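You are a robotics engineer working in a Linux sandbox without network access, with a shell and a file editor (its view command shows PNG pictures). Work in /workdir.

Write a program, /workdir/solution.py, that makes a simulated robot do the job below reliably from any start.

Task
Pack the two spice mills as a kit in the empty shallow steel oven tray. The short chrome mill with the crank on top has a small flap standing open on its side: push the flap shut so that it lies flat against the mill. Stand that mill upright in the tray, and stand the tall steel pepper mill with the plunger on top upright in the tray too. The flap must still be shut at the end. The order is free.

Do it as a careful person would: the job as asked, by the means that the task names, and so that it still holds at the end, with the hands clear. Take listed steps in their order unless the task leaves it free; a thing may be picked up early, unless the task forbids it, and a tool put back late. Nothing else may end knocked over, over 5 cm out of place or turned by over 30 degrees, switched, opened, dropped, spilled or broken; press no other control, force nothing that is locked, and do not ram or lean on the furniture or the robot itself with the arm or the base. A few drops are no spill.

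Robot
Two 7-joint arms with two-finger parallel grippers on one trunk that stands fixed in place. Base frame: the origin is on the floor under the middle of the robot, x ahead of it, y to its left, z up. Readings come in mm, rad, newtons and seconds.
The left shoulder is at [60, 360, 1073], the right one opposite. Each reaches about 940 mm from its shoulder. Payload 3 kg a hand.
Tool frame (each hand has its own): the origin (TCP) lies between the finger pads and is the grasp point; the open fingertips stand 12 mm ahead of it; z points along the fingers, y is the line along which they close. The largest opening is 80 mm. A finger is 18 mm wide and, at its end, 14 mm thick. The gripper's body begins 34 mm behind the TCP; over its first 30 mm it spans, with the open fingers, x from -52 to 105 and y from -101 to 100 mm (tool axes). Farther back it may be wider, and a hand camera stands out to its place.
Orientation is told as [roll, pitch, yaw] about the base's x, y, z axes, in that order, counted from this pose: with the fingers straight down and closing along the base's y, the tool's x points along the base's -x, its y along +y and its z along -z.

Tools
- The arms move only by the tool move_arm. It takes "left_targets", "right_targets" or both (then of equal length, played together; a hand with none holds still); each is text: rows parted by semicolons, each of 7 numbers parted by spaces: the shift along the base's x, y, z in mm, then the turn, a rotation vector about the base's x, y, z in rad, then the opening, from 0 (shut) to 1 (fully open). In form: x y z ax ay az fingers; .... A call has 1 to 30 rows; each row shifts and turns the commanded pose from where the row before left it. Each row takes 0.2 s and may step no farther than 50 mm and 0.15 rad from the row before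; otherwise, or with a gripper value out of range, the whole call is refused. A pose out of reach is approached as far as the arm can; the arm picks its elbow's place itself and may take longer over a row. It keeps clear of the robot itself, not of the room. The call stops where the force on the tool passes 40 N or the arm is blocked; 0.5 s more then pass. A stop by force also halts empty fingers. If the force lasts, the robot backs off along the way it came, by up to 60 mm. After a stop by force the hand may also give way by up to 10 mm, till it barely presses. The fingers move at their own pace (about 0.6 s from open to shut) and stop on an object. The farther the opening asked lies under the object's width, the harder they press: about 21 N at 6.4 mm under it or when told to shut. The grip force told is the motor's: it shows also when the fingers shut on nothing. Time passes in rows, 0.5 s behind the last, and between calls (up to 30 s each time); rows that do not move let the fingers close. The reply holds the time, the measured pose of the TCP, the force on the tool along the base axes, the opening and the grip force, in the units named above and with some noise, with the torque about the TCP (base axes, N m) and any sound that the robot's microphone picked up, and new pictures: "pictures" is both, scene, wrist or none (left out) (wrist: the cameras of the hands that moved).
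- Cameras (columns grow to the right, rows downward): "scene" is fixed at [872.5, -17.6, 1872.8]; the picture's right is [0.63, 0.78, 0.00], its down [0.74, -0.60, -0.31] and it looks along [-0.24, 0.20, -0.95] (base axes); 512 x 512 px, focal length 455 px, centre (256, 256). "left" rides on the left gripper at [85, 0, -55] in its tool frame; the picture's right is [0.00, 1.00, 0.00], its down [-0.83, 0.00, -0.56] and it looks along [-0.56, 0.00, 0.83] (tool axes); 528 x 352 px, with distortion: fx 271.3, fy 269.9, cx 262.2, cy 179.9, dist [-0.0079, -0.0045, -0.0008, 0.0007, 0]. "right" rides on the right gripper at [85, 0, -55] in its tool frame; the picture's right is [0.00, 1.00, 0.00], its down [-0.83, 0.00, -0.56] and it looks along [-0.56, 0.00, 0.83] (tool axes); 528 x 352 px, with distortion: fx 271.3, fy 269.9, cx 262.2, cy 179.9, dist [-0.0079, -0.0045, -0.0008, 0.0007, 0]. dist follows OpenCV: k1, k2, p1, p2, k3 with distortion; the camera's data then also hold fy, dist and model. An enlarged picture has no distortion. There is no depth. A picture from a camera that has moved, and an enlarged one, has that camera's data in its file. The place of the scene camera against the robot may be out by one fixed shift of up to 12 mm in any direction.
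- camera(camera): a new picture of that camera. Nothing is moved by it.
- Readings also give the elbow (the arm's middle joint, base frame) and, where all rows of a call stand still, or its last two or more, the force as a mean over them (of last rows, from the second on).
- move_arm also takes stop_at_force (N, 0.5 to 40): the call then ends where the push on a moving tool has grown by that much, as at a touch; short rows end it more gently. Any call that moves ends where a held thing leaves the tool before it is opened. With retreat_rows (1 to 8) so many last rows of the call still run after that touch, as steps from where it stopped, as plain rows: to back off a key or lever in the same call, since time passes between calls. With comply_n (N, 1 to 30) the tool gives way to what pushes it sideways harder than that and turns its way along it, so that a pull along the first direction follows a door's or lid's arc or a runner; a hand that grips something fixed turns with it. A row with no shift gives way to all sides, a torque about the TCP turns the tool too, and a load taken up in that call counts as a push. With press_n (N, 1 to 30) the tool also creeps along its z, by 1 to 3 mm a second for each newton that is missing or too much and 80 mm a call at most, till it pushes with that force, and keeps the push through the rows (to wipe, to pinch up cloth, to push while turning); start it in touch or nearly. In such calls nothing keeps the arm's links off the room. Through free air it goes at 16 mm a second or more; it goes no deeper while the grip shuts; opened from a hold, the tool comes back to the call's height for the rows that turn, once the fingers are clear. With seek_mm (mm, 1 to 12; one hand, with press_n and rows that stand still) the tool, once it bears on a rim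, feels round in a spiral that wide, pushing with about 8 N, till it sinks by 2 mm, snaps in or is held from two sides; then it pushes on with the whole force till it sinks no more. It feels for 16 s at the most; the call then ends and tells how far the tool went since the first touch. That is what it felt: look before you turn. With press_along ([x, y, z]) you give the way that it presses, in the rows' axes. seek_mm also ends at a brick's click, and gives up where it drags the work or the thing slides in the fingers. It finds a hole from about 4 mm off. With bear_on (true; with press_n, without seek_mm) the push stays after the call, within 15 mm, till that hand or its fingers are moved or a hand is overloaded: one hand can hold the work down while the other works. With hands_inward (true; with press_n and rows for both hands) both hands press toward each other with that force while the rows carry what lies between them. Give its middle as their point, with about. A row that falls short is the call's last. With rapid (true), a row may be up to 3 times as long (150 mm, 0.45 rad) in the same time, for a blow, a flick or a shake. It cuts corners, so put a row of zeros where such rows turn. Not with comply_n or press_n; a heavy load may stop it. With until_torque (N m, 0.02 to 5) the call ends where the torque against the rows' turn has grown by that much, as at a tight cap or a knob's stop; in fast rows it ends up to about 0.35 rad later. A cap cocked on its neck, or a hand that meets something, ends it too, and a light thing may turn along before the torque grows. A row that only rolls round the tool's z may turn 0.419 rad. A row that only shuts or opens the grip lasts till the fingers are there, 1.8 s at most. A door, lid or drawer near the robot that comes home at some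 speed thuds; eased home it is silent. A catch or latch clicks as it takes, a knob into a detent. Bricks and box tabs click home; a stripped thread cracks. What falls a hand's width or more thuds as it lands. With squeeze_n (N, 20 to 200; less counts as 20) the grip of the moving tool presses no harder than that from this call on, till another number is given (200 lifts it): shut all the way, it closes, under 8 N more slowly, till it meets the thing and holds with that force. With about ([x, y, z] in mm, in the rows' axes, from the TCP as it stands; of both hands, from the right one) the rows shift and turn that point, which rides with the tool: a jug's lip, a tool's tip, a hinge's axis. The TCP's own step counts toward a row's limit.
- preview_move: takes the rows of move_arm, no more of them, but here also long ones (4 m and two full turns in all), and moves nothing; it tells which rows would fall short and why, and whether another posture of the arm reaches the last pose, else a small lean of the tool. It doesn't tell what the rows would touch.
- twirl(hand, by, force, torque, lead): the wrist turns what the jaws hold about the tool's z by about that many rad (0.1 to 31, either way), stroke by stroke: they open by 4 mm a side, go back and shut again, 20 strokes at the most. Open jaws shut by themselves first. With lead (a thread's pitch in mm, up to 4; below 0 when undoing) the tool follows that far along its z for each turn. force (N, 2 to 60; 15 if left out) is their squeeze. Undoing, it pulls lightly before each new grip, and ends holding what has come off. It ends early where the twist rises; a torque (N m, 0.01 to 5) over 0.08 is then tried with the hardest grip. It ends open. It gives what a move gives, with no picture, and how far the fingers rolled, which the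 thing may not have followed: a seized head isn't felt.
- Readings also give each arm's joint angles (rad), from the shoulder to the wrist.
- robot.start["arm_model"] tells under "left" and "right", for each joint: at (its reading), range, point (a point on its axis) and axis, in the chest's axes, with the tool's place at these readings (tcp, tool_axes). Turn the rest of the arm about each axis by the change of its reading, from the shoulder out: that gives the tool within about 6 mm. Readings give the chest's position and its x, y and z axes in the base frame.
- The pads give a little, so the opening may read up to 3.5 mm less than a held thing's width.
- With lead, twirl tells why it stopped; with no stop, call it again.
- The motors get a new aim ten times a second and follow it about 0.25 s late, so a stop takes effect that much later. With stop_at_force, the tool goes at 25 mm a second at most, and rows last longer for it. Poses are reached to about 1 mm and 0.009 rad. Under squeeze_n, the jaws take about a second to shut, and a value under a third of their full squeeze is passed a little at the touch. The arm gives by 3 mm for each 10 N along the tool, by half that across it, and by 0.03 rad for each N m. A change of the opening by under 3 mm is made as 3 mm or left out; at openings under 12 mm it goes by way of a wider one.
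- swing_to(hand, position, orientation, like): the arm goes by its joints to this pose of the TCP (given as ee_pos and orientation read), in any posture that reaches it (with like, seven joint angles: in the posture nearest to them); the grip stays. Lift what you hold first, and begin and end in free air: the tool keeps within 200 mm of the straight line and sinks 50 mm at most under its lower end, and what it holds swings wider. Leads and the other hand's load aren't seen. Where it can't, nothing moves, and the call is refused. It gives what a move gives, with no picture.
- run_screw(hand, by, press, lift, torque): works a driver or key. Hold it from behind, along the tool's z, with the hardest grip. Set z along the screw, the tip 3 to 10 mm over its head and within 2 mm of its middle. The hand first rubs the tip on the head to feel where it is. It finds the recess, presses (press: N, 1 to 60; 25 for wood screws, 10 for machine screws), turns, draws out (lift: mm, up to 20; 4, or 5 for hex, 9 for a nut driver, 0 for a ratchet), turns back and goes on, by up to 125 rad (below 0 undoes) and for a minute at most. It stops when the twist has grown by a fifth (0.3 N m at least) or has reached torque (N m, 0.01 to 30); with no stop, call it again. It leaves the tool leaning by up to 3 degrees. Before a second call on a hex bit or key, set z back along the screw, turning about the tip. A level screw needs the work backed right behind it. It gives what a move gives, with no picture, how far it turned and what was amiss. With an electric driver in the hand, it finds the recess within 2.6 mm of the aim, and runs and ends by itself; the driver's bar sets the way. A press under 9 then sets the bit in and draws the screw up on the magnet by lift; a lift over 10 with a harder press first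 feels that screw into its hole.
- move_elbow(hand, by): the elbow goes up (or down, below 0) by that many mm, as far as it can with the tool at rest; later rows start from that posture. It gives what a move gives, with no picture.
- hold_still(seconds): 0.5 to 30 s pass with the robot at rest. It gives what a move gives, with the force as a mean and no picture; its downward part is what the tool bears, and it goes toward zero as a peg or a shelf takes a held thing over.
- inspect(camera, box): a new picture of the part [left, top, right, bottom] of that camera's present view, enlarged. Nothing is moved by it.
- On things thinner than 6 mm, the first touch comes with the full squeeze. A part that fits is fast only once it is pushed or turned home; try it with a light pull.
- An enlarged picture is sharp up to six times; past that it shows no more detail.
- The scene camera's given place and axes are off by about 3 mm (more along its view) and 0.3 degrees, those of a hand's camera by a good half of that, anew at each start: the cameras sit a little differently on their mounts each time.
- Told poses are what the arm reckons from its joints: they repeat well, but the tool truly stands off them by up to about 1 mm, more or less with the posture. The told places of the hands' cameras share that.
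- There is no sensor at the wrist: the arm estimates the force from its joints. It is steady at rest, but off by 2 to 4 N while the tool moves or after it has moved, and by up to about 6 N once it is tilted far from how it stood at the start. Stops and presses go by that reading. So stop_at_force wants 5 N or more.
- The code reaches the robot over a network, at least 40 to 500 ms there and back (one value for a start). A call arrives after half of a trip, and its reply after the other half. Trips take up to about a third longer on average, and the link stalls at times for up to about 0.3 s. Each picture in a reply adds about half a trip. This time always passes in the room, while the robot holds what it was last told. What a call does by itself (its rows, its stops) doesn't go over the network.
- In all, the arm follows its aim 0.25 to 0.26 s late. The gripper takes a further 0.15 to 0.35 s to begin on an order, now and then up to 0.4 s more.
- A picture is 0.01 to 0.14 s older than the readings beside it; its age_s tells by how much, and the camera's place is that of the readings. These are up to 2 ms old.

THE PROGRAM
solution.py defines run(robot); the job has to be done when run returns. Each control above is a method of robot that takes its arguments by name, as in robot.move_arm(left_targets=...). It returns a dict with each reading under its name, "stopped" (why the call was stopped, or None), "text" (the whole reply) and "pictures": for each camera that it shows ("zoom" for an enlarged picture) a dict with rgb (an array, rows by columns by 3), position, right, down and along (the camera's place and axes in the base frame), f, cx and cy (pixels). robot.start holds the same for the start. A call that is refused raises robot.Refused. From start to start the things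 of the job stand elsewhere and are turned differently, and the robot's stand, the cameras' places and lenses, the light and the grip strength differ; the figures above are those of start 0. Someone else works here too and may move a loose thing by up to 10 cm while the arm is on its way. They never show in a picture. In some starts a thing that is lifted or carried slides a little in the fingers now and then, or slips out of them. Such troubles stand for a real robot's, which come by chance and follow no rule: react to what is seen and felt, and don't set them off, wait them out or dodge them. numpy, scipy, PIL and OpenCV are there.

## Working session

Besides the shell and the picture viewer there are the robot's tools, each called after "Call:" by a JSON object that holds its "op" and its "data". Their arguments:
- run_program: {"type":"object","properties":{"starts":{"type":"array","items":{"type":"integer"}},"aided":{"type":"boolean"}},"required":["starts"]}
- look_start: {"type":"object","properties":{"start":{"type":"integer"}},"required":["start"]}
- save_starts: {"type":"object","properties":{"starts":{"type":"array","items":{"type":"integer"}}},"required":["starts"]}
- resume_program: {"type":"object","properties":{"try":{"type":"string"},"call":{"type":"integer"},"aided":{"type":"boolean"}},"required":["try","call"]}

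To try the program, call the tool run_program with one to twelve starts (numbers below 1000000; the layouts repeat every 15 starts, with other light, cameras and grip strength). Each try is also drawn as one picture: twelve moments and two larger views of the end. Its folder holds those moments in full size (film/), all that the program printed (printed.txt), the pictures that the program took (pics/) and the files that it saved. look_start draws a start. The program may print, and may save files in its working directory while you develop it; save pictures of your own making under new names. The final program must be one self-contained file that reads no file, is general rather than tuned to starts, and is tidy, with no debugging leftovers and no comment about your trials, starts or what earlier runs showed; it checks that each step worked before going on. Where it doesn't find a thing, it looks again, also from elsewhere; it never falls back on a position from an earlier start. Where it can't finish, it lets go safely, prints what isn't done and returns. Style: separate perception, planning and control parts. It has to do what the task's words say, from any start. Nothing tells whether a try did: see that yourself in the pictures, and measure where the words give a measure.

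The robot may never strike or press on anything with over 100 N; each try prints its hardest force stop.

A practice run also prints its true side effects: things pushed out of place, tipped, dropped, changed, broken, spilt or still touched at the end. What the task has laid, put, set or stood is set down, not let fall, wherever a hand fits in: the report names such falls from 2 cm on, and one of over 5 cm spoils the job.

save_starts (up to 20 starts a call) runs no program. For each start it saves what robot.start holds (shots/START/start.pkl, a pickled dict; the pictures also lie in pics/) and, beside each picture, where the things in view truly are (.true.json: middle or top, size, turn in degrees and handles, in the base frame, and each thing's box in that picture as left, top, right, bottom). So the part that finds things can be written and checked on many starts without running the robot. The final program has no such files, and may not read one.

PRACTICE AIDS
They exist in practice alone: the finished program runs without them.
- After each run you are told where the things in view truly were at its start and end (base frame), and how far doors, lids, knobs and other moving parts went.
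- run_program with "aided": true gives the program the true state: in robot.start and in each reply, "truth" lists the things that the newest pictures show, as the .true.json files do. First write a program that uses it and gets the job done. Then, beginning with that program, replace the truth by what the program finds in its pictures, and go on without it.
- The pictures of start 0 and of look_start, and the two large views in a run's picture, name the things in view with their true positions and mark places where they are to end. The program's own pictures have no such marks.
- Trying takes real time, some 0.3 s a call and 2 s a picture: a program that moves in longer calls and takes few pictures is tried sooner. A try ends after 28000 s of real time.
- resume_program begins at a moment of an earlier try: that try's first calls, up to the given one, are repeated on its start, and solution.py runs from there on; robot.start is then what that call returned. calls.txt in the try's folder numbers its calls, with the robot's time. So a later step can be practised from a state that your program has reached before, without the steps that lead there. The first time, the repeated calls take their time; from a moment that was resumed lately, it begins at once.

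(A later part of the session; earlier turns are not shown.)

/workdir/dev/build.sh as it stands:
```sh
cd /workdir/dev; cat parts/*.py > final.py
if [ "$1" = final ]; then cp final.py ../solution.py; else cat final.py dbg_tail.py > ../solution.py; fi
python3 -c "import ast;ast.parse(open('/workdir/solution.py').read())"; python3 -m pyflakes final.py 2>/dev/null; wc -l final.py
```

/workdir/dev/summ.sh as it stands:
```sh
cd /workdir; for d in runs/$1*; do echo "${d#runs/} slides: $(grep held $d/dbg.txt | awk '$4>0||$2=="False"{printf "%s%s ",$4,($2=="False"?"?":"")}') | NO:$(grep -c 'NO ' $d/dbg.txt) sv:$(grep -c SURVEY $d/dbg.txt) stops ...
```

Call:
{"op": "run_program", "data": {"starts": [1003,12345,23456,34567,45678,56789,67891,78912,89124,91235,555,777777]}}

```text
start 1003: the program ran to its end; ended at 154 s after 132 calls; force stops 0; side effects: none; picture: runs/014_start1003/film.png
truly, at the start (base frame, mm): mill hatch middle [780.0, 329.0, 972.0], turned to 40.0 degrees (shut 0.0, open 40.0); chrome crank mill middle [742.0, 330.0, 957.0], turned 89.0 degrees; oven tray middle [685.0, -35.0, 909.0], turned -112.0 degrees; steel pepper mill middle [750.0, -260.0, 944.0], turned -90.0 degrees; pepper mill plunger middle [750.0, -260.0, 1092.0], slid to -0.0 (shut 0.0, open 16.0); pepper mill barrel middle [750.0, -260.0, 1026.0], turned -90.0 degrees; mill crank middle [769.0, 308.0, 1023.0], turned to -0.0 degrees (shut 0.0, open 360.0); steel vanilla cup middle [915.0, -18.0, 953.0], turned -90.0 degrees
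truly, at the end (base frame, mm): mill hatch middle [726.0, 8.0, 982.0], turned to 0.0 degrees (shut 0.0, open 40.0); chrome crank mill middle [706.0, 22.0, 961.0], turned 56.0 degrees; oven tray middle [685.0, -35.0, 909.0], turned -112.0 degrees; steel pepper mill middle [664.0, -94.0, 948.0], turned -75.0 degrees
truly, parts that move: mill hatch turns from 0 (shut) to 40 (open) degrees: 40 at the start, -0 to 40 on the way, 0 at the end; pepper mill plunger slides from 0 (shut) to 16 (open) mm: -0 at the start, -0 to -0 on the way, -0 at the end; mill crank turns from 0 (shut) to 360 (open) degrees: -0 at the start, -0 to -0 on the way, -0 at the end; dial turns from 0 (shut) to 355 (open) degrees: 0 at the start, 0 to 0 on the way, 0 at the end
Done: both mills stand in the tray, the flap is shut.

start 12345: the program ran to its end; ended at 155 s after 131 calls; force stops 0; side effects: none; picture: runs/014_start12345/film.png
truly, at the start (base frame, mm): mill hatch middle [692.0, 359.0, 972.0], turned to 40.0 degrees (shut 0.0, open 40.0); chrome crank mill middle [665.0, 385.0, 957.0], turned 47.0 degrees; oven tray middle [725.0, 155.0, 909.0], turned -93.0 degrees; steel pepper mill middle [800.0, -210.0, 944.0], turned -90.0 degrees; mill crank middle [670.0, 351.0, 1023.0], turned to -0.0 degrees (shut 0.0, open 360.0); pepper mill plunger middle [800.0, -210.0, 1092.0], slid to -0.0 (shut 0.0, open 16.0); pepper mill barrel middle [800.0, -210.0, 1026.0], turned -90.0 degrees
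truly, at the end (base frame, mm): chrome crank mill middle [735.0, 219.0, 961.0], turned 42.0 degrees; oven tray middle [725.0, 155.0, 909.0], turned -93.0 degrees; steel pepper mill middle [690.0, 97.0, 948.0], turned -75.0 degrees
truly, parts that move: mill hatch turns from 0 (shut) to 40 (open) degrees: 40 at the start, -0 to 40 on the way, 0 at the end; mill crank turns from 0 (shut) to 360 (open) degrees: -0 at the start, -0 to -0 on the way, -0 at the end; pepper mill plunger slides from 0 (shut) to 16 (open) mm: -0 at the start, -0 to -0 on the way, -0 at the end; dial turns from 0 (shut) to 355 (open) degrees: 0 at the start, 0 to 0 on the way, 0 at the end
Done: both mills stand in the tray, the flap is shut.

start 23456: the program ran to its end; ended at 179 s after 136 calls; force stops 0; side effects: none; picture: runs/014_start23456/film.png
truly, at the start (base frame, mm): mill hatch middle [229.0, 741.0, 972.0], turned to 40.0 degrees (shut 0.0, open 40.0); chrome crank mill middle [242.0, 776.0, 957.0], turned -20.0 degrees; oven tray middle [420.0, 430.0, 909.0], turned 119.0 degrees; steel pepper mill middle [679.0, 311.0, 944.0], turned -45.0 degrees; pepper mill plunger middle [679.0, 311.0, 1092.0], slid to -0.0 (shut 0.0, open 16.0); pepper mill barrel middle [679.0, 311.0, 1026.0], turned -45.0 degrees; mill crank middle [212.0, 758.0, 1023.0], turned to -0.0 degrees (shut 0.0, open 360.0); steel vanilla cup middle [624.0, 599.0, 953.0], turned -45.0 degrees; cinnamon stick middle [506.0, 700.0, 942.0], turned -103.0 degrees
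truly, at the end (base frame, mm): mill hatch middle [391.0, 487.0, 982.0], turned to 0.0 degrees (shut 0.0, open 40.0); chrome crank mill middle [408.0, 504.0, 961.0], turned -44.0 degrees; oven tray middle [420.0, 430.0, 909.0], turned 119.0 degrees; steel pepper mill middle [435.0, 369.0, 948.0], turned -30.0 degrees
truly, parts that move: mill hatch turns from 0 (shut) to 40 (open) degrees: 40 at the start, -0 to 40 on the way, 0 at the end; pepper mill plunger slides from 0 (shut) to 16 (open) mm: -0 at the start, -0 to -0 on the way, -0 at the end; mill crank turns from 0 (shut) to 360 (open) degrees: -0 at the start, -0 to -0 on the way, -0 at the end; top utensil cabinet drawer slides from 0 (shut) to 475 (open) mm: 0 at the start, 0 to 0 on the way, 0 at the end; dial turns from 0 (shut) to 355 (open) degrees: 0 at the start, 0 to 0 on the way, 0 at the end
Done: both mills stand in the tray, the flap is shut.

start 34567: the program ran to its end; ended at 176 s after 139 calls; force stops 0; side effects: none; picture: runs/014_start34567/film.png
truly, at the start (base frame, mm): mill hatch middle [641.0, 345.0, 972.0], turned to 40.0 degrees (shut 0.0, open 40.0); chrome crank mill middle [662.0, 376.0, 957.0], turned -34.0 degrees; oven tray middle [573.0, -13.0, 909.0], turned 88.0 degrees; steel pepper mill middle [700.0, -210.0, 944.0], turned -90.0 degrees; mill crank middle [629.0, 366.0, 1023.0], turned to -0.0 degrees (shut 0.0, open 360.0); pepper mill plunger middle [700.0, -210.0, 1092.0], slid to -0.0 (shut 0.0, open 16.0); pepper mill barrel middle [700.0, -210.0, 1026.0], turned -90.0 degrees; spice grater middle [826.0, 375.0, 947.0], turned -93.0 degrees; cinnamon stick middle [853.0, 187.0, 942.0], turned -148.0 degrees
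truly, at the end (base frame, mm): mill hatch middle [559.0, 32.0, 982.0], turned to 0.0 degrees (shut 0.0, open 40.0); chrome crank mill middle [580.0, 43.0, 961.0], turned -61.0 degrees; oven tray middle [573.0, -13.0, 909.0], turned 88.0 degrees; steel pepper mill middle [537.0, -76.0, 948.0], turned -60.0 degrees
truly, parts that move: mill hatch turns from 0 (shut) to 40 (open) degrees: 40 at the start, -0 to 40 on the way, 0 at the end; mill crank turns from 0 (shut) to 360 (open) degrees: -0 at the start, -0 to -0 on the way, -0 at the end; pepper mill plunger slides from 0 (shut) to 16 (open) mm: -0 at the start, -0 to -0 on the way, -0 at the end; dial turns from 0 (shut) to 355 (open) degrees: 0 at the start, 0 to 0 on the way, 0 at the end
Done: both mills stand in the tray, the flap is shut.

start 45678: the program ran to its end; ended at 184 s after 138 calls; force stops 0; side effects: none; picture: runs/014_start45678/film.png
truly, at the start (base frame, mm): mill hatch middle [750.0, 294.0, 972.0], turned to 40.0 degrees (shut 0.0, open 40.0); chrome crank mill middle [723.0, 321.0, 957.0], turned 45.0 degrees; oven tray middle [578.0, 20.0, 909.0], turned -100.0 degrees; steel pepper mill middle [700.0, -260.0, 944.0], turned -90.0 degrees; pepper mill plunger middle [700.0, -260.0, 1092.0], slid to -0.0 (shut 0.0, open 16.0); pepper mill barrel middle [700.0, -260.0, 1026.0], turned -90.0 degrees; mill crank middle [727.0, 286.0, 1023.0], turned to -0.0 degrees (shut 0.0, open 360.0); spice grater middle [827.0, 325.0, 947.0], turned -93.0 degrees; steel vanilla cup middle [865.0, -18.0, 953.0], turned -90.0 degrees
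truly, at the end (base frame, mm): mill hatch middle [601.0, 64.0, 982.0], turned to 0.0 degrees (shut 0.0, open 40.0); chrome crank mill middle [588.0, 84.0, 961.0], turned 33.0 degrees; oven tray middle [578.0, 20.0, 909.0], turned -100.0 degrees; steel pepper mill middle [536.0, -30.0, 948.0], turned -60.0 degrees
truly, parts that move: mill hatch turns from 0 (shut) to 40 (open) degrees: 40 at the start, -0 to 40 on the way, 0 at the end; pepper mill plunger slides from 0 (shut) to 16 (open) mm: -0 at the start, -0 to -0 on the way, -0 at the end; mill crank turns from 0 (shut) to 360 (open) degrees: -0 at the start, -0 to -0 on the way, 0 at the end; dial turns from 0 (shut) to 355 (open) degrees: 0 at the start, 0 to 0 on the way, 0 at the end
Done: both mills stand in the tray, the flap is shut.

start 56789: the program ran to its end; ended at 212 s after 180 calls; force stops 0; side effects: none; picture: runs/014_start56789/film.png
truly, at the start (base frame, mm): mill hatch middle [653.0, 323.0, 972.0], turned to 40.0 degrees (shut 0.0, open 40.0); chrome crank mill middle [683.0, 301.0, 957.0], turned -126.0 degrees; oven tray middle [668.0, -31.0, 909.0], turned 86.0 degrees; steel pepper mill middle [750.0, -210.0, 944.0], turned -90.0 degrees; pepper mill plunger middle [750.0, -210.0, 1092.0], slid to -0.0 (shut 0.0, open 16.0); mill crank middle [674.0, 335.0, 1023.0], turned to -0.0 degrees (shut 0.0, open 360.0); pepper mill barrel middle [750.0, -210.0, 1026.0], turned -90.0 degrees
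truly, at the end (base frame, mm): mill hatch middle [669.0, 51.0, 982.0], turned to 0.0 degrees (shut 0.0, open 40.0); chrome crank mill middle [674.0, 27.0, 961.0], turned -167.0 degrees; oven tray middle [668.0, -31.0, 909.0], turned 86.0 degrees; steel pepper mill middle [636.0, -88.0, 948.0], turned -75.0 degrees
truly, parts that move: mill hatch turns from 0 (shut) to 40 (open) degrees: 40 at the start, -0 to 40 on the way, 0 at the end; pepper mill plunger slides from 0 (shut) to 16 (open) mm: -0 at the start, -0 to -0 on the way, -0 at the end; mill crank turns from 0 (shut) to 360 (open) degrees: -0 at the start, -0 to -0 on the way, 0 at the end; dial turns from 0 (shut) to 355 (open) degrees: 0 at the start, 0 to 0 on the way, 0 at the end
crank mill: it does not sit well in the fingers; looking again.
Done: both mills stand in the tray, the flap is shut.

start 67891: the program ran to its end; ended at 160 s after 136 calls; force stops 0; side effects: none; picture: runs/014_start67891/film.png
truly, at the start (base frame, mm): mill hatch middle [561.0, 154.0, 972.0], turned to 40.0 degrees (shut 0.0, open 40.0); chrome crank mill middle [555.0, 191.0, 957.0], turned 9.0 degrees; oven tray middle [626.0, -3.0, 909.0], turned 167.0 degrees; steel pepper mill middle [700.0, -260.0, 944.0], turned -90.0 degrees; pepper mill plunger middle [700.0, -260.0, 1092.0], slid to -0.0 (shut 0.0, open 16.0); pepper mill barrel middle [700.0, -260.0, 1026.0], turned -90.0 degrees; mill crank middle [538.0, 161.0, 1023.0], turned to -0.0 degrees (shut 0.0, open 360.0); steel vanilla cup middle [865.0, -18.0, 953.0], turned -90.0 degrees; mug middle [910.0, -360.0, 947.0], turned 110.0 degrees; spice grater middle [827.0, 325.0, 947.0], turned -93.0 degrees; tasting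 spoon middle [980.0, -22.0, 945.0], turned 3.0 degrees; tongs middle [936.0, -471.0, 915.0], turned 0.0 degrees; cinnamon stick middle [853.0, 137.0, 942.0], turned -148.0 degrees
truly, at the end (base frame, mm): mill hatch middle [694.0, -6.0, 982.0], turned to 0.0 degrees (shut 0.0, open 40.0); chrome crank mill middle [694.0, 19.0, 961.0], turned 1.0 degrees; oven tray middle [626.0, -3.0, 909.0], turned 167.0 degrees; steel pepper mill middle [567.0, -27.0, 948.0], turned -76.0 degrees
truly, parts that move: mill hatch turns from 0 (shut) to 40 (open) degrees: 40 at the start, -0 to 40 on the way, 0 at the end; pepper mill plunger slides from 0 (shut) to 16 (open) mm: -0 at the start, -0 to -0 on the way, -0 at the end; mill crank turns from 0 (shut) to 360 (open) degrees: -0 at the start, -0 to -0 on the way, -0 at the end; dial turns from 0 (shut) to 355 (open) degrees: 0 at the start, 0 to 0 on the way, 0 at the end
Done: both mills stand in the tray, the flap is shut.

start 78912: the program ran to its end; ended at 161 s after 135 calls; force stops 0; side effects: none; picture: runs/014_start78912/film.png
truly, at the start (base frame, mm): mill hatch middle [536.0, 366.0, 972.0], turned to 40.0 degrees (shut 0.0, open 40.0); chrome crank mill middle [551.0, 332.0, 957.0], turned -156.0 degrees; oven tray middle [620.0, -2.0, 909.0], turned 170.0 degrees; steel pepper mill middle [700.0, -210.0, 944.0], turned -90.0 degrees; mill crank middle [560.0, 366.0, 1023.0], turned to -0.0 degrees (shut 0.0, open 360.0); pepper mill plunger middle [700.0, -210.0, 1092.0], slid to -0.0 (shut 0.0, open 16.0); pepper mill barrel middle [700.0, -210.0, 1026.0], turned -90.0 degrees; steel vanilla cup middle [865.0, 32.0, 953.0], turned -90.0 degrees
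truly, at the end (base frame, mm): mill hatch middle [681.0, 41.0, 982.0], turned to 0.0 degrees (shut 0.0, open 40.0); chrome crank mill middle [681.0, 16.0, 961.0], turned -179.0 degrees; oven tray middle [620.0, -2.0, 909.0], turned 170.0 degrees; steel pepper mill middle [558.0, 12.0, 948.0], turned -90.0 degrees
truly, parts that move: mill hatch turns from 0 (shut) to 40 (open) degrees: 40 at the start, -0 to 40 on the way, 0 at the end; mill crank turns from 0 (shut) to 360 (open) degrees: -0 at the start, -0 to -0 on the way, -0 at the end; pepper mill plunger slides from 0 (shut) to 16 (open) mm: -0 at the start, -0 to -0 on the way, -0 at the end; dial turns from 0 (shut) to 355 (open) degrees: 0 at the start, 0 to 0 on the way, 0 at the end
Done: both mills stand in the tray, the flap is shut.

start 89124: the program ran to its end; ended at 177 s after 136 calls; force stops 0; side effects: none; picture: runs/014_start89124/film.png
truly, at the start (base frame, mm): mill hatch middle [593.0, 225.0, 972.0], turned to 40.0 degrees (shut 0.0, open 40.0); chrome crank mill middle [571.0, 255.0, 957.0], turned 37.0 degrees; oven tray middle [655.0, -2.0, 909.0], turned -81.0 degrees; steel pepper mill middle [750.0, -210.0, 944.0], turned -90.0 degrees; mill crank middle [570.0, 220.0, 1023.0], turned to -0.0 degrees (shut 0.0, open 360.0); pepper mill plunger middle [750.0, -210.0, 1092.0], slid to -0.0 (shut 0.0, open 16.0); pepper mill barrel middle [750.0, -210.0, 1026.0], turned -90.0 degrees; steel vanilla cup middle [915.0, 32.0, 953.0], turned -90.0 degrees
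truly, at the end (base frame, mm): mill hatch middle [661.0, 32.0, 982.0], turned to 0.0 degrees (shut 0.0, open 40.0); chrome crank mill middle [649.0, 53.0, 961.0], turned 30.0 degrees; oven tray middle [655.0, -2.0, 909.0], turned -81.0 degrees; steel pepper mill middle [669.0, -65.0, 948.0], turned -60.0 degrees
truly, parts that move: mill hatch turns from 0 (shut) to 40 (open) degrees: 40 at the start, -0 to 40 on the way, 0 at the end; mill crank turns from 0 (shut) to 360 (open) degrees: -0 at the start, -0 to -0 on the way, -0 at the end; pepper mill plunger slides from 0 (shut) to 16 (open) mm: -0 at the start, -0 to -0 on the way, -0 at the end; dial turns from 0 (shut) to 355 (open) degrees: 0 at the start, 0 to 0 on the way, 0 at the end; top baking cabinet drawer slides from 0 (shut) to 475 (open) mm: 0 at the start, 0 to 0 on the way, 0 at the end
Done: both mills stand in the tray, the flap is shut.

start 91235: the program ran to its end; ended at 147 s after 141 calls; force stops 0; side effects: none; picture: runs/014_start91235/film.png
truly, at the start (base frame, mm): mill hatch middle [703.0, 410.0, 972.0], turned to 40.0 degrees (shut 0.0, open 40.0); chrome crank mill middle [673.0, 388.0, 957.0], turned 127.0 degrees; oven tray middle [749.0, 36.0, 909.0], turned 79.0 degrees; steel pepper mill middle [800.0, -260.0, 944.0], turned -90.0 degrees; mill crank middle [708.0, 387.0, 1023.0], turned to -0.0 degrees (shut 0.0, open 360.0); pepper mill plunger middle [800.0, -260.0, 1092.0], slid to -0.0 (shut 0.0, open 16.0); pepper mill barrel middle [800.0, -260.0, 1026.0], turned -90.0 degrees
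truly, at the end (base frame, mm): mill hatch middle [778.0, 106.0, 982.0], turned to 0.0 degrees (shut 0.0, open 40.0); chrome crank mill middle [759.0, 92.0, 961.0], turned 124.0 degrees; oven tray middle [749.0, 36.0, 909.0], turned 79.0 degrees; steel pepper mill middle [737.0, -26.0, 948.0], turned -75.0 degrees
truly, parts that move: mill hatch turns from 0 (shut) to 40 (open) degrees: 40 at the start, -0 to 40 on the way, 0 at the end; mill crank turns from 0 (shut) to 360 (open) degrees: -0 at the start, -0 to -0 on the way, -0 at the end; pepper mill plunger slides from 0 (shut) to 16 (open) mm: -0 at the start, -0 to -0 on the way, -0 at the end; dial turns from 0 (shut) to 355 (open) degrees: 0 at the start, 0 to 0 on the way, 0 at the end
Done: both mills stand in the tray, the flap is shut.

start 555: the program ran to its end; ended at 139 s after 137 calls; force stops 0; side effects: none; picture: runs/014_start555/film.png
truly, at the start (base frame, mm): mill hatch middle [692.0, 359.0, 972.0], turned to 40.0 degrees (shut 0.0, open 40.0); chrome crank mill middle [665.0, 385.0, 957.0], turned 47.0 degrees; oven tray middle [725.0, 155.0, 909.0], turned -93.0 degrees; steel pepper mill middle [800.0, -210.0, 944.0], turned -90.0 degrees; mill crank middle [670.0, 351.0, 1023.0], turned to -0.0 degrees (shut 0.0, open 360.0); pepper mill plunger middle [800.0, -210.0, 1092.0], slid to -0.0 (shut 0.0, open 16.0); pepper mill barrel middle [800.0, -210.0, 1026.0], turned -90.0 degrees
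truly, at the end (base frame, mm): mill hatch middle [747.0, 203.0, 982.0], turned to 0.0 degrees (shut 0.0, open 40.0); chrome crank mill middle [730.0, 221.0, 961.0], turned 43.0 degrees; oven tray middle [725.0, 155.0, 909.0], turned -93.0 degrees; steel pepper mill middle [691.0, 105.0, 948.0], turned -75.0 degrees
truly, parts that move: mill hatch turns from 0 (shut) to 40 (open) degrees: 40 at the start, -0 to 40 on the way, 0 at the end; mill crank turns from 0 (shut) to 360 (open) degrees: -0 at the start, -0 to -0 on the way, 0 at the end; pepper mill plunger slides from 0 (shut) to 16 (open) mm: -0 at the start, -0 to -0 on the way, -0 at the end; dial turns from 0 (shut) to 355 (open) degrees: 0 at the start, 0 to 0 on the way, 0 at the end
Done: both mills stand in the tray, the flap is shut.

start 777777: the program ran to its end; ended at 162 s after 136 calls; force stops 0; side effects: none; picture: runs/014_start777777/film.png
truly, at the start (base frame, mm): mill hatch middle [536.0, 366.0, 972.0], turned to 40.0 degrees (shut 0.0, open 40.0); chrome crank mill middle [551.0, 332.0, 957.0], turned -156.0 degrees; oven tray middle [620.0, -2.0, 909.0], turned 170.0 degrees; steel pepper mill middle [700.0, -210.0, 944.0], turned -90.0 degrees; pepper mill plunger middle [700.0, -210.0, 1092.0], slid to -0.0 (shut 0.0, open 16.0); pepper mill barrel middle [700.0, -210.0, 1026.0], turned -90.0 degrees; mill crank middle [560.0, 366.0, 1023.0], turned to -0.0 degrees (shut 0.0, open 360.0); steel vanilla cup middle [865.0, 32.0, 953.0], turned -90.0 degrees; cinnamon stick middle [853.0, 187.0, 942.0], turned -148.0 degrees
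truly, at the end (base frame, mm): mill hatch middle [687.0, 35.0, 982.0], turned to 0.0 degrees (shut 0.0, open 40.0); chrome crank mill middle [687.0, 11.0, 961.0], turned -179.0 degrees; oven tray middle [620.0, -2.0, 909.0], turned 170.0 degrees; steel pepper mill middle [561.0, 2.0, 948.0], turned -90.0 degrees
truly, parts that move: mill hatch turns from 0 (shut) to 40 (open) degrees: 40 at the start, -0 to 40 on the way, 0 at the end; pepper mill plunger slides from 0 (shut) to 16 (open) mm: -0 at the start, -0 to -0 on the way, -0 at the end; mill crank turns from 0 (shut) to 360 (open) degrees: -0 at the start, -0 to -0 on the way, -0 at the end; dial turns from 0 (shut) to 355 (open) degrees: 0 at the start, 0 to 0 on the way, 0 at the end
Done: both mills stand in the tray, the flap is shut.
```

```bash
cd /workdir && bash dev/summ.sh 014 | tail -40; bash dev/build.sh final; wc -l solution.py; grep -n -i -E "dbg|debug|truth|open\(|pickle|trial|start [0-9]|earlier|aided" solution.py
```

```text
014_start1003 slides:  | NO:0 sv:3 stops:2 jaws:46.9 51.8  sc:0.03 0.25  
014_start12345 slides:  | NO:0 sv:3 stops:2 jaws:46.8 51.8  sc:0.22 0.11  
014_start23456 slides:  | NO:0 sv:3 stops:2 jaws:46.9 51.5  sc:0.08 0.31  
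014_start34567 slides:  | NO:0 sv:3 stops:2 jaws:46.8 51.8  sc:0.12 0.14  
014_start45678 slides:  | NO:0 sv:3 stops:2 jaws:46.8 51.9  sc:0.15 0.15  
014_start555 slides:  | NO:0 sv:3 stops:2 jaws:47.0 51.8  sc:0.22 0.11  
014_start56789 slides: 24 14 15 14  | NO:0 sv:4 stops:5 jaws:46.8 46.8 51.8  sc:0.14 0.18 0.16  crank mill: it does not sit well in the fingers; looking again.
014_start67891 slides:  | NO:0 sv:3 stops:2 jaws:46.9 51.8  sc:0.14 0.19  
014_start777777 slides:  | NO:0 sv:3 stops:2 jaws:47.0 52.0  sc:-0.00 0.29  
014_start78912 slides:  | NO:0 sv:3 stops:2 jaws:46.8 51.8  sc:-0.01 0.29  
014_start89124 slides:  | NO:0 sv:3 stops:2 jaws:46.8 51.9  sc:0.25 0.02  
014_start91235 slides:  | NO:0 sv:3 stops:2 jaws:46.9 51.9  sc:0.14 0.13  
1073 final.py
1073 solution.py
172:    def flap_open(self):
336:        grid, trials = lattice(reach, step), []
346:            trials.append((evidence, variant, np.array(shifts), np.array(scores)))
347:        _, self.thing, self.shifts, self.scores = max(trials, key=lambda trial: trial[0])
```

```bash
cd /workdir && sed -n 1,380p solution.py
```

```text
"""Packs two spice mills upright in an oven tray, with the crank mill's flap pushed shut.

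Each mill is taken from the side. The crank mill is met square to its flap, so that one finger
pushes the flap shut before the jaws close over it. Lengths are in mm, angles in radians.
"""
import math
from dataclasses import dataclass, field, replace

import cv2
import numpy as np
from scipy import ndimage
from scipy.spatial.transform import Rotation

COUNTER_Z = 900.0
ROBOT_RADIUS = 380.0
UP = np.array([0.0, 0.0, 1.0])
TOOL_DOWN = np.diag([-1.0, 1.0, -1.0])
HAND_CAMERA_AT = np.array([85.0, 0.0, -55.0])
HAND_CAMERA_AXES = np.array([[0, 1, 0], [-0.8266, 0, -0.5628], [-0.5628, 0, 0.8266]])
ARMS = ('left', 'right')
CAMERAS = ('scene', *ARMS)


# ---------------------------------------------------------------- geometry

def unit(v):
    v = np.asarray(v, float)
    return v / np.linalg.norm(v, axis=-1, keepdims=True).clip(1e-9)


def level(angle):
    """Level unit vector(s) with the given bearing."""
    return np.stack([np.cos(angle), np.sin(angle), np.zeros_like(angle, float)], -1)


def bearing(v):
    return np.arctan2(v[..., 1], v[..., 0])


def wrap(angle):
    return (angle + math.pi) % math.tau - math.pi


def angles(first, last, step):
    """A range given in degrees, both ends included."""
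    return np.radians(np.arange(first, last + step / 2, step))


def apart(a, b):
    """Level distance between points."""
    return np.linalg.norm((a - b)[..., :2], axis=-1)


def at_height(point, z):
    return np.array([point[0], point[1], z])


def turn(vector):
    return Rotation.from_rotvec(vector).as_matrix()


def turn_between(start, end):
    """Rotation vector(s), in base axes, that take the axes `start` to `end`."""
    m = end @ np.swapaxes(start, -1, -2)
    sine = np.stack([m[..., 2, 1] - m[..., 1, 2], m[..., 0, 2] - m[..., 2, 0], m[..., 1, 0] - m[..., 0, 1]], -1)
    angle = np.arctan2(np.linalg.norm(sine, axis=-1), np.trace(m, axis1=-1, axis2=-2) - 1)
    return unit(sine) * angle[..., None]


# ---------------------------------------------------------------- the things

def lathe(*profile, sides=32):
    """Corners of a turned solid, from (radius, height) pairs."""
    ring = level(np.arange(sides) * math.tau / sides)
    return np.concatenate([radius * ring + height * UP for radius, height in profile])


def block(xs, ys, zs):
    return np.array([(x, y, z) for x in xs for y in ys for z in zs], float)


def plate(half_length, half_width, corner, height):
    """Corners of a level rounded rectangle."""
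    arc = level((np.arange(24) + 0.5) * math.tau / 24)
    return corner * arc + np.sign(arc) * (half_length - corner, half_width - corner, 0) + height * UP


@dataclass(frozen=True, eq=False)
class Thing:
    """The middle of a thing's underside and its own axes. Each kind tells its shape as convex `parts`."""

    foot: np.ndarray
    axes: np.ndarray = field(default_factory=lambda: np.eye(3))
    solid = True

    @property
    def yaw(self):
        return bearing(self.axes[:, 0])

    def world(self, local):
        return self.foot + local @ self.axes.T

    def local(self, point):
        return (point - self.foot) @ self.axes

    def corners(self):
        return self.world(np.vstack(self.parts()))

    def moved(self, shift=0.0, spin=0.0):
        """Shifted, and spun about the upright through its foot."""
        return replace(self, foot=self.foot + shift, axes=turn(spin * UP) @ self.axes if spin else self.axes)


@dataclass(frozen=True, eq=False)
class Tray(Thing):
    name = 'oven tray'
    solid = False
    FLOOR, WALL = 4.0, 13.0
    HALF = np.array([122.0, 82.0])

    def parts(self):
        return [plate(*self.HALF + self.WALL, 22, 15.5), plate(*self.HALF, 13, self.FLOOR)]

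    def inset(self, point):
        """How far inside the edge of the tray's floor a point lies."""
        return (self.HALF - np.abs(self.local(point)[..., :2])).min(-1)

    def ground(self, point):
        """The point's place on the tray's floor or on the counter."""
        return at_height(point, COUNTER_Z + self.FLOOR * (self.inset(point) > 0))

    def holds(self, mill):
        return self.inset(mill.foot) > mill.RADIUS - 6

    def rim_under(self, mill):
        return abs(self.inset(mill.foot) + self.WALL / 2) < mill.RADIUS + self.WALL / 2 + 5


@dataclass(frozen=True, eq=False)
class Mill(Thing):
    """GRIP is the height at which it is held, TILT how far the fingers dip, WIDTH what the jaws then read."""

    flap_open = False

    def posts(self):
        """The room that it takes, as rows of x, y, top and radius."""
        return np.array([(*self.foot + UP * self.HEIGHT, self.RADIUS)])


@dataclass(frozen=True, eq=False)
class TallMill(Mill):
    name = 'tall pepper mill'
    HEIGHT, RADIUS, GRIP, TILT, WIDTH = 205.0, 27.0, 132.0, math.radians(14), 52.0

    def parts(self):
        return [lathe((24.5, 0), (24.5, 36)), lathe((24, 36), (24, 71)), lathe((26.5, 71), (26.5, 161)),
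                lathe((26.5, 161), (26.5, 164)), lathe((26.5, 164), (26.5, 176.5), (20, 183)),
                lathe((11, 181), (11, 202), (9, 204.5), sides=16)]


@dataclass(frozen=True, eq=False)
class CrankMill(Mill):
    """Its x axis points out through the flap. `crank` is counted from there, `flap` from shut; None: not known."""

    crank: float | None = None
    flap: float | None = None
    name = 'crank mill'
    HEIGHT, RADIUS, GRIP, TILT, WIDTH = 131.0, 26.0, 67.0, math.radians(20), 46.5
    USUAL_CRANK, USUAL_FLAP = math.radians(-38), math.radians(40)

    @property
    def flap_open(self):
        return self.flap > math.radians(17)

    def parts(self):
        parts = [lathe((24, 0), (23.5, 4)), lathe((23, 2), (20.5, 95)),
                 lathe((22.7, 104), (22.7, 106), (20, 110), (10, 113)), lathe((6, 119), (6, 124), (2, 130), sides=12)]
        if self.crank is not None:
            bar = np.vstack([block([-4], [-5, 5], [119.5, 121.5]), block([64], [-3.5, 3.5], [119.5, 121.5])])
            knob = lathe((4, 120), (5.5, 132), (5.5, 136), (1, 140), sides=12) + (66, 0, 0)
            parts += [part @ turn(self.crank * UP).T for part in (bar, knob)]
        if self.flap is not None:
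            parts.append(block([0, 1], [-8.5, 8.5], [0, 38]) @ turn([0, self.flap, 0]).T + (22.3, 0, 57))
        return parts

    def posts(self):
        crank = [(*self.world(reach * level(self.crank) + top * UP), 9) for reach, top in ((42, 123), (66, 142))]
        return np.vstack([super().posts(), crank])


@dataclass(frozen=True, eq=False)
class Head(Thing):
    """The parts of a held mill that stand out above the fingers."""

    mill: Mill | None = None

    def parts(self):
        return [part for part in self.mill.parts() if part[:, 2].min() > self.mill.GRIP]

    def tipped(self, vector):
        """Turned by a rotation vector about the middle of the cap."""
        cap, rotation = self.world(UP * (self.mill.HEIGHT - 25)), turn(vector)
        return replace(self, foot=cap + rotation @ (self.foot - cap), axes=rotation @ self.axes)


# ---------------------------------------------------------------- perception

class View:
    """One picture: its camera, and the thin edges in it with their directions."""

    def __init__(self, picture):
        rgb, (cx, cy) = picture['rgb'], (picture['cx'] - 0.5, picture['cy'] - 0.5)
        lens = np.array([[picture['f'], 0, cx], [0, picture.get('fy', picture['f']), cy], [0, 0, 1]])
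        self.size = rgb.shape[1::-1]
        if 'dist' in picture:
            distortion = np.array(picture['dist'], float)
            maps = cv2.initUndistortRectifyMap(lens, distortion, None, lens, self.size, cv2.CV_32FC2)
            rgb = cv2.remap(rgb, *maps, cv2.INTER_CUBIC, borderMode=cv2.BORDER_REPLICATE)
        self.eye = np.array(picture['position'], float)
        self.axes = np.array([picture[key] for key in ('right', 'down', 'along')], float)
        self.matrix = lens @ self.axes
        self.focal = picture['f']
        self.edges = self._edges(rgb)
        self.fields = {}

    @staticmethod
    def _edges(rgb):
        """Cosine and sine of twice the normal's angle on each edge pixel, whatever the light."""
        light = np.log(cv2.GaussianBlur(rgb.astype(np.float32), (0, 0), 0.8) + 25)
        slopes = np.array([cv2.Scharr(light, cv2.CV_32F, *order) / 32 for order in ((1, 0), (0, 1))])
        shading = np.array([cv2.GaussianBlur(slope, (0, 0), 4) for slope in slopes])
        sharp = (1 - (slopes * shading).sum(0) / (slopes ** 2).sum(0).clip(1e-9)).clip(0, 1) * slopes
        gx, gy = np.take_along_axis(sharp, (sharp ** 2).sum(0).argmax(2)[None, ..., None], 3)[..., 0]
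        power = gx ** 2 + gy ** 2
        noise = max(2.5 * math.sqrt(np.median(power)), 0.005)
        thin = cv2.Canny(*((g * 100 / noise).astype(np.int16) for g in (gx, gy)), 50, 100, L2gradient=True) > 0
        return np.dstack([gx ** 2 - gy ** 2, 2 * gx * gy]) * (thin / (power + noise ** 2))[..., None]

    def _field(self, blur):
        if blur not in self.fields:
            spread = cv2.GaussianBlur(self.edges, (0, 0), blur) * (2.5 * blur)
            self.fields[blur] = spread / np.linalg.norm(spread, axis=2, keepdims=True).clip(1)
        return self.fields[blur]

    def project(self, points):
        d = (points - self.eye) @ self.matrix.T
        return d[..., :2] / d[..., 2:].clip(1)

    def shows(self, points):
        at = self.project(points)
        return np.all((at > 0) & (at < self.size), -1)

    def scale(self, point):
        """Pixels per mm at a point."""
        return self.focal / max((point - self.eye) @ self.axes[2], 30)

    def support(self, outline, shifts, slack):
        """How well edges within `slack` mm back each point of an outline, for each shift: 0 by chance, 1 at best."""
        points, tangents = outline
        t = unit(self.project(points + tangents) - self.project(points)).astype(np.float32)
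        own, moved = ((a @ self.matrix.T).T.astype(np.float32) for a in (points - self.eye, shifts))
        u, v, depth = own[:, None, :] + moved[:, :, None]
        depth = depth.clip(1)
        blur = max(round(2 * slack * self.scale(points.mean(0))) / 2, 1.0)
        found = cv2.remap(self._field(blur), u / depth, v / depth, cv2.INTER_LINEAR)
        return found[..., 0] * (t[:, 1] ** 2 - t[:, 0] ** 2) - found[..., 1] * (2 * t[:, 0] * t[:, 1])

    def outline(self, thing, spacing):
        """Points and tangents along the outlines of a thing's parts, without what nearer parts hide."""
        parts = sorted(map(thing.world, thing.parts()), key=lambda part: np.linalg.norm(part.mean(0) - self.eye))
        hulls, points, tangents = [], [], []
        for part in parts:
            order = cv2.convexHull(self.project(part).astype(np.float32), returnPoints=False)[:, 0]
            loop = part[np.r_[order, order[0]]]
            sides, rays = np.diff(loop, axis=0), unit(loop[1:] - self.eye)
            run = np.r_[0, np.linalg.norm(sides - rays * (sides * rays).sum(1)[:, None], axis=1).cumsum()]
            marks = np.arange(spacing / 2, run[-1], spacing)
            rim = np.stack([np.interp(marks, run, column) for column in loop.T], 1)
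            seen, at = np.ones(len(rim), bool), self.project(rim)
            for normals, offsets in hulls:
                seen &= (at @ normals.T - offsets).max(1) > 0
            if thing.solid:
                hull = self.project(loop)
                normals = unit(np.diff(hull, axis=0))[:, ::-1] * (1, -1)
                hulls.append((normals, (normals * hull[1:]).sum(1) + 0.3 * self.scale(loop[0])))
            points.append(rim[seen])
            tangents.append(unit(sides)[np.searchsorted(run, marks) - 1][seen])
        return np.concatenate(points), np.concatenate(tangents)


CHANCE = 0.25  # the support that a well placed wrong outline gets
PROOF_TO_FIND, PROOF_TO_FOLLOW = 0.33, 0.08  # summed support beyond chance, for a new thing and for a known one


def lattice(reach, step):
    """Level shifts on a square grid."""
    ticks = step * np.arange(-round(reach / step), round(reach / step) + 1)
    return np.stack(np.meshgrid(ticks, ticks, [0.0], indexing='ij'), -1).reshape(-1, 3)


def sweep(view, thing, tiles, step):
    """Map of a view's support for a thing, over tiles x tiles squares of 25 x 25 places around it."""
    tile, found = lattice(12 * step, step), np.zeros((tiles, 25, tiles, 25))
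    for i, j in np.ndindex(tiles, tiles):
        there = thing.moved(25 * step * np.array([i - (tiles - 1) / 2, j - (tiles - 1) / 2, 0]))
        if view.shows(there.foot + 60 * UP + tile[::12]).any():
            outline = view.outline(there, 1.5 * step)
            seen = view.shows(outline[0][::len(outline[0]) // 6] + tile[:, None]).mean(1)
            found[i, :, j] = (view.support(outline, tile, step / 2).mean(1) - CHANCE * seen).reshape(25, 25)
    return found.reshape(25 * tiles, -1)


def candidates(views, variants, reach, step):
    """Yields the places within `reach` that the views speak for most, each with its best variant, best first."""
    tiles, spread = math.ceil(2 * reach / step / 25), 2 * round(8 / step) + 1
    maps = np.array([sum(ndimage.maximum_filter(sweep(view, variant, tiles, step), spread).clip(-0.1) for view in views)
                     for variant in variants])
    maps = ndimage.gaussian_filter(maps, (0, 0.8, 0.8))
    best, middle = maps.max(0), (25 * tiles - 1) / 2
    while best.max() > -0.05:
        i, j = np.unravel_index(best.argmax(), best.shape)
        yield variants[maps[:, i, j].argmax()].moved(step * np.array([i - middle, j - middle, 0]))
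        best[max(i - 8, 0):i + 9, max(j - 8, 0):j + 9] = -1


class Fit:
    """A thing fitted to several views. Each view may shift it a little, as no camera sits just where it is told."""

    def __init__(self, views, thing):
        self.views, self.thing = views, thing
        self.shifts = np.zeros((len(views), 3))
        self.scores = np.zeros(len(views))

    def choose(self, variants, reach, step):
        """Takes the variant of the thing that most edges speak for."""
        grid, trials = lattice(reach, step), []
        for variant in variants:
            evidence, shifts, scores = 0.0, [], []
            for view, shift in zip(self.views, self.shifts):
                outline = view.outline(variant.moved(shift), max(2 * step, 2))
                totals = view.support(outline, grid, max(0.6 * step, 0.7)).sum(1)
                seen = view.shows(outline[0] + grid[totals.argmax()])
                evidence += totals.max() - CHANCE * seen.sum()
                shifts.append(shift + grid[totals.argmax()])
                scores.append(totals.max() / max(seen.sum(), 0.6 * len(seen)))
            trials.append((evidence, variant, np.array(shifts), np.array(scores)))
        _, self.thing, self.shifts, self.scores = max(trials, key=lambda trial: trial[0])

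    def spun(self, limit, step):
        return [self.thing.moved(spin=angle) for angle in angles(-limit, limit, step)]

    def result(self, proof):
        """The thing where the views put it, near and steep ones counting most; None where they don't bear it out."""
        if (self.scores - 0.3).clip(0).sum() < proof:
            return None
        sights = np.array([view.eye for view in self.views]) - self.thing.foot
        errors = 1 + 0.006 * (sights ** 2).sum(1) / sights[:, 2]
        weights = (self.scores - 0.3).clip(0, 0.25) / errors ** 2
        weights *= apart(self.shifts, self.shifts[weights.argmax()]) < 22
        return self.thing.moved(weights @ self.shifts / weights.sum())


def fit_standing(views, guess, proof):
    """Fits a thing that stands about where it is guessed. A crank mill's turn need not be known."""
    fit = Fit(views, guess)
    if isinstance(guess, Tray):
        fit.choose(fit.spun(8, 2), 18, 3)
        fit.choose(fit.spun(1.5, 0.5), 3, 1)
    elif isinstance(guess, TallMill):
        fit.choose([guess], 20, 2)
    elif guess.crank is None:
        fit.thing = replace(guess, crank=guess.USUAL_CRANK)
        fit.choose(fit.spun(180, 6), 20, 2)
        fit.choose(fit.spun(4, 1), 2, 1)
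        mill = fit.thing
        opened = [replace(mill.moved(spin=angle), crank=mill.crank - angle, flap=mill.USUAL_FLAP)
                  for angle in angles(-180, 176, 4)]
        fit.choose([mill, replace(mill, flap=0.0), *opened], 0, 1)
        fit.choose([replace(fit.thing, flap=angle) for angle in angles(0, 70, 5)], 0, 1)
    else:
```

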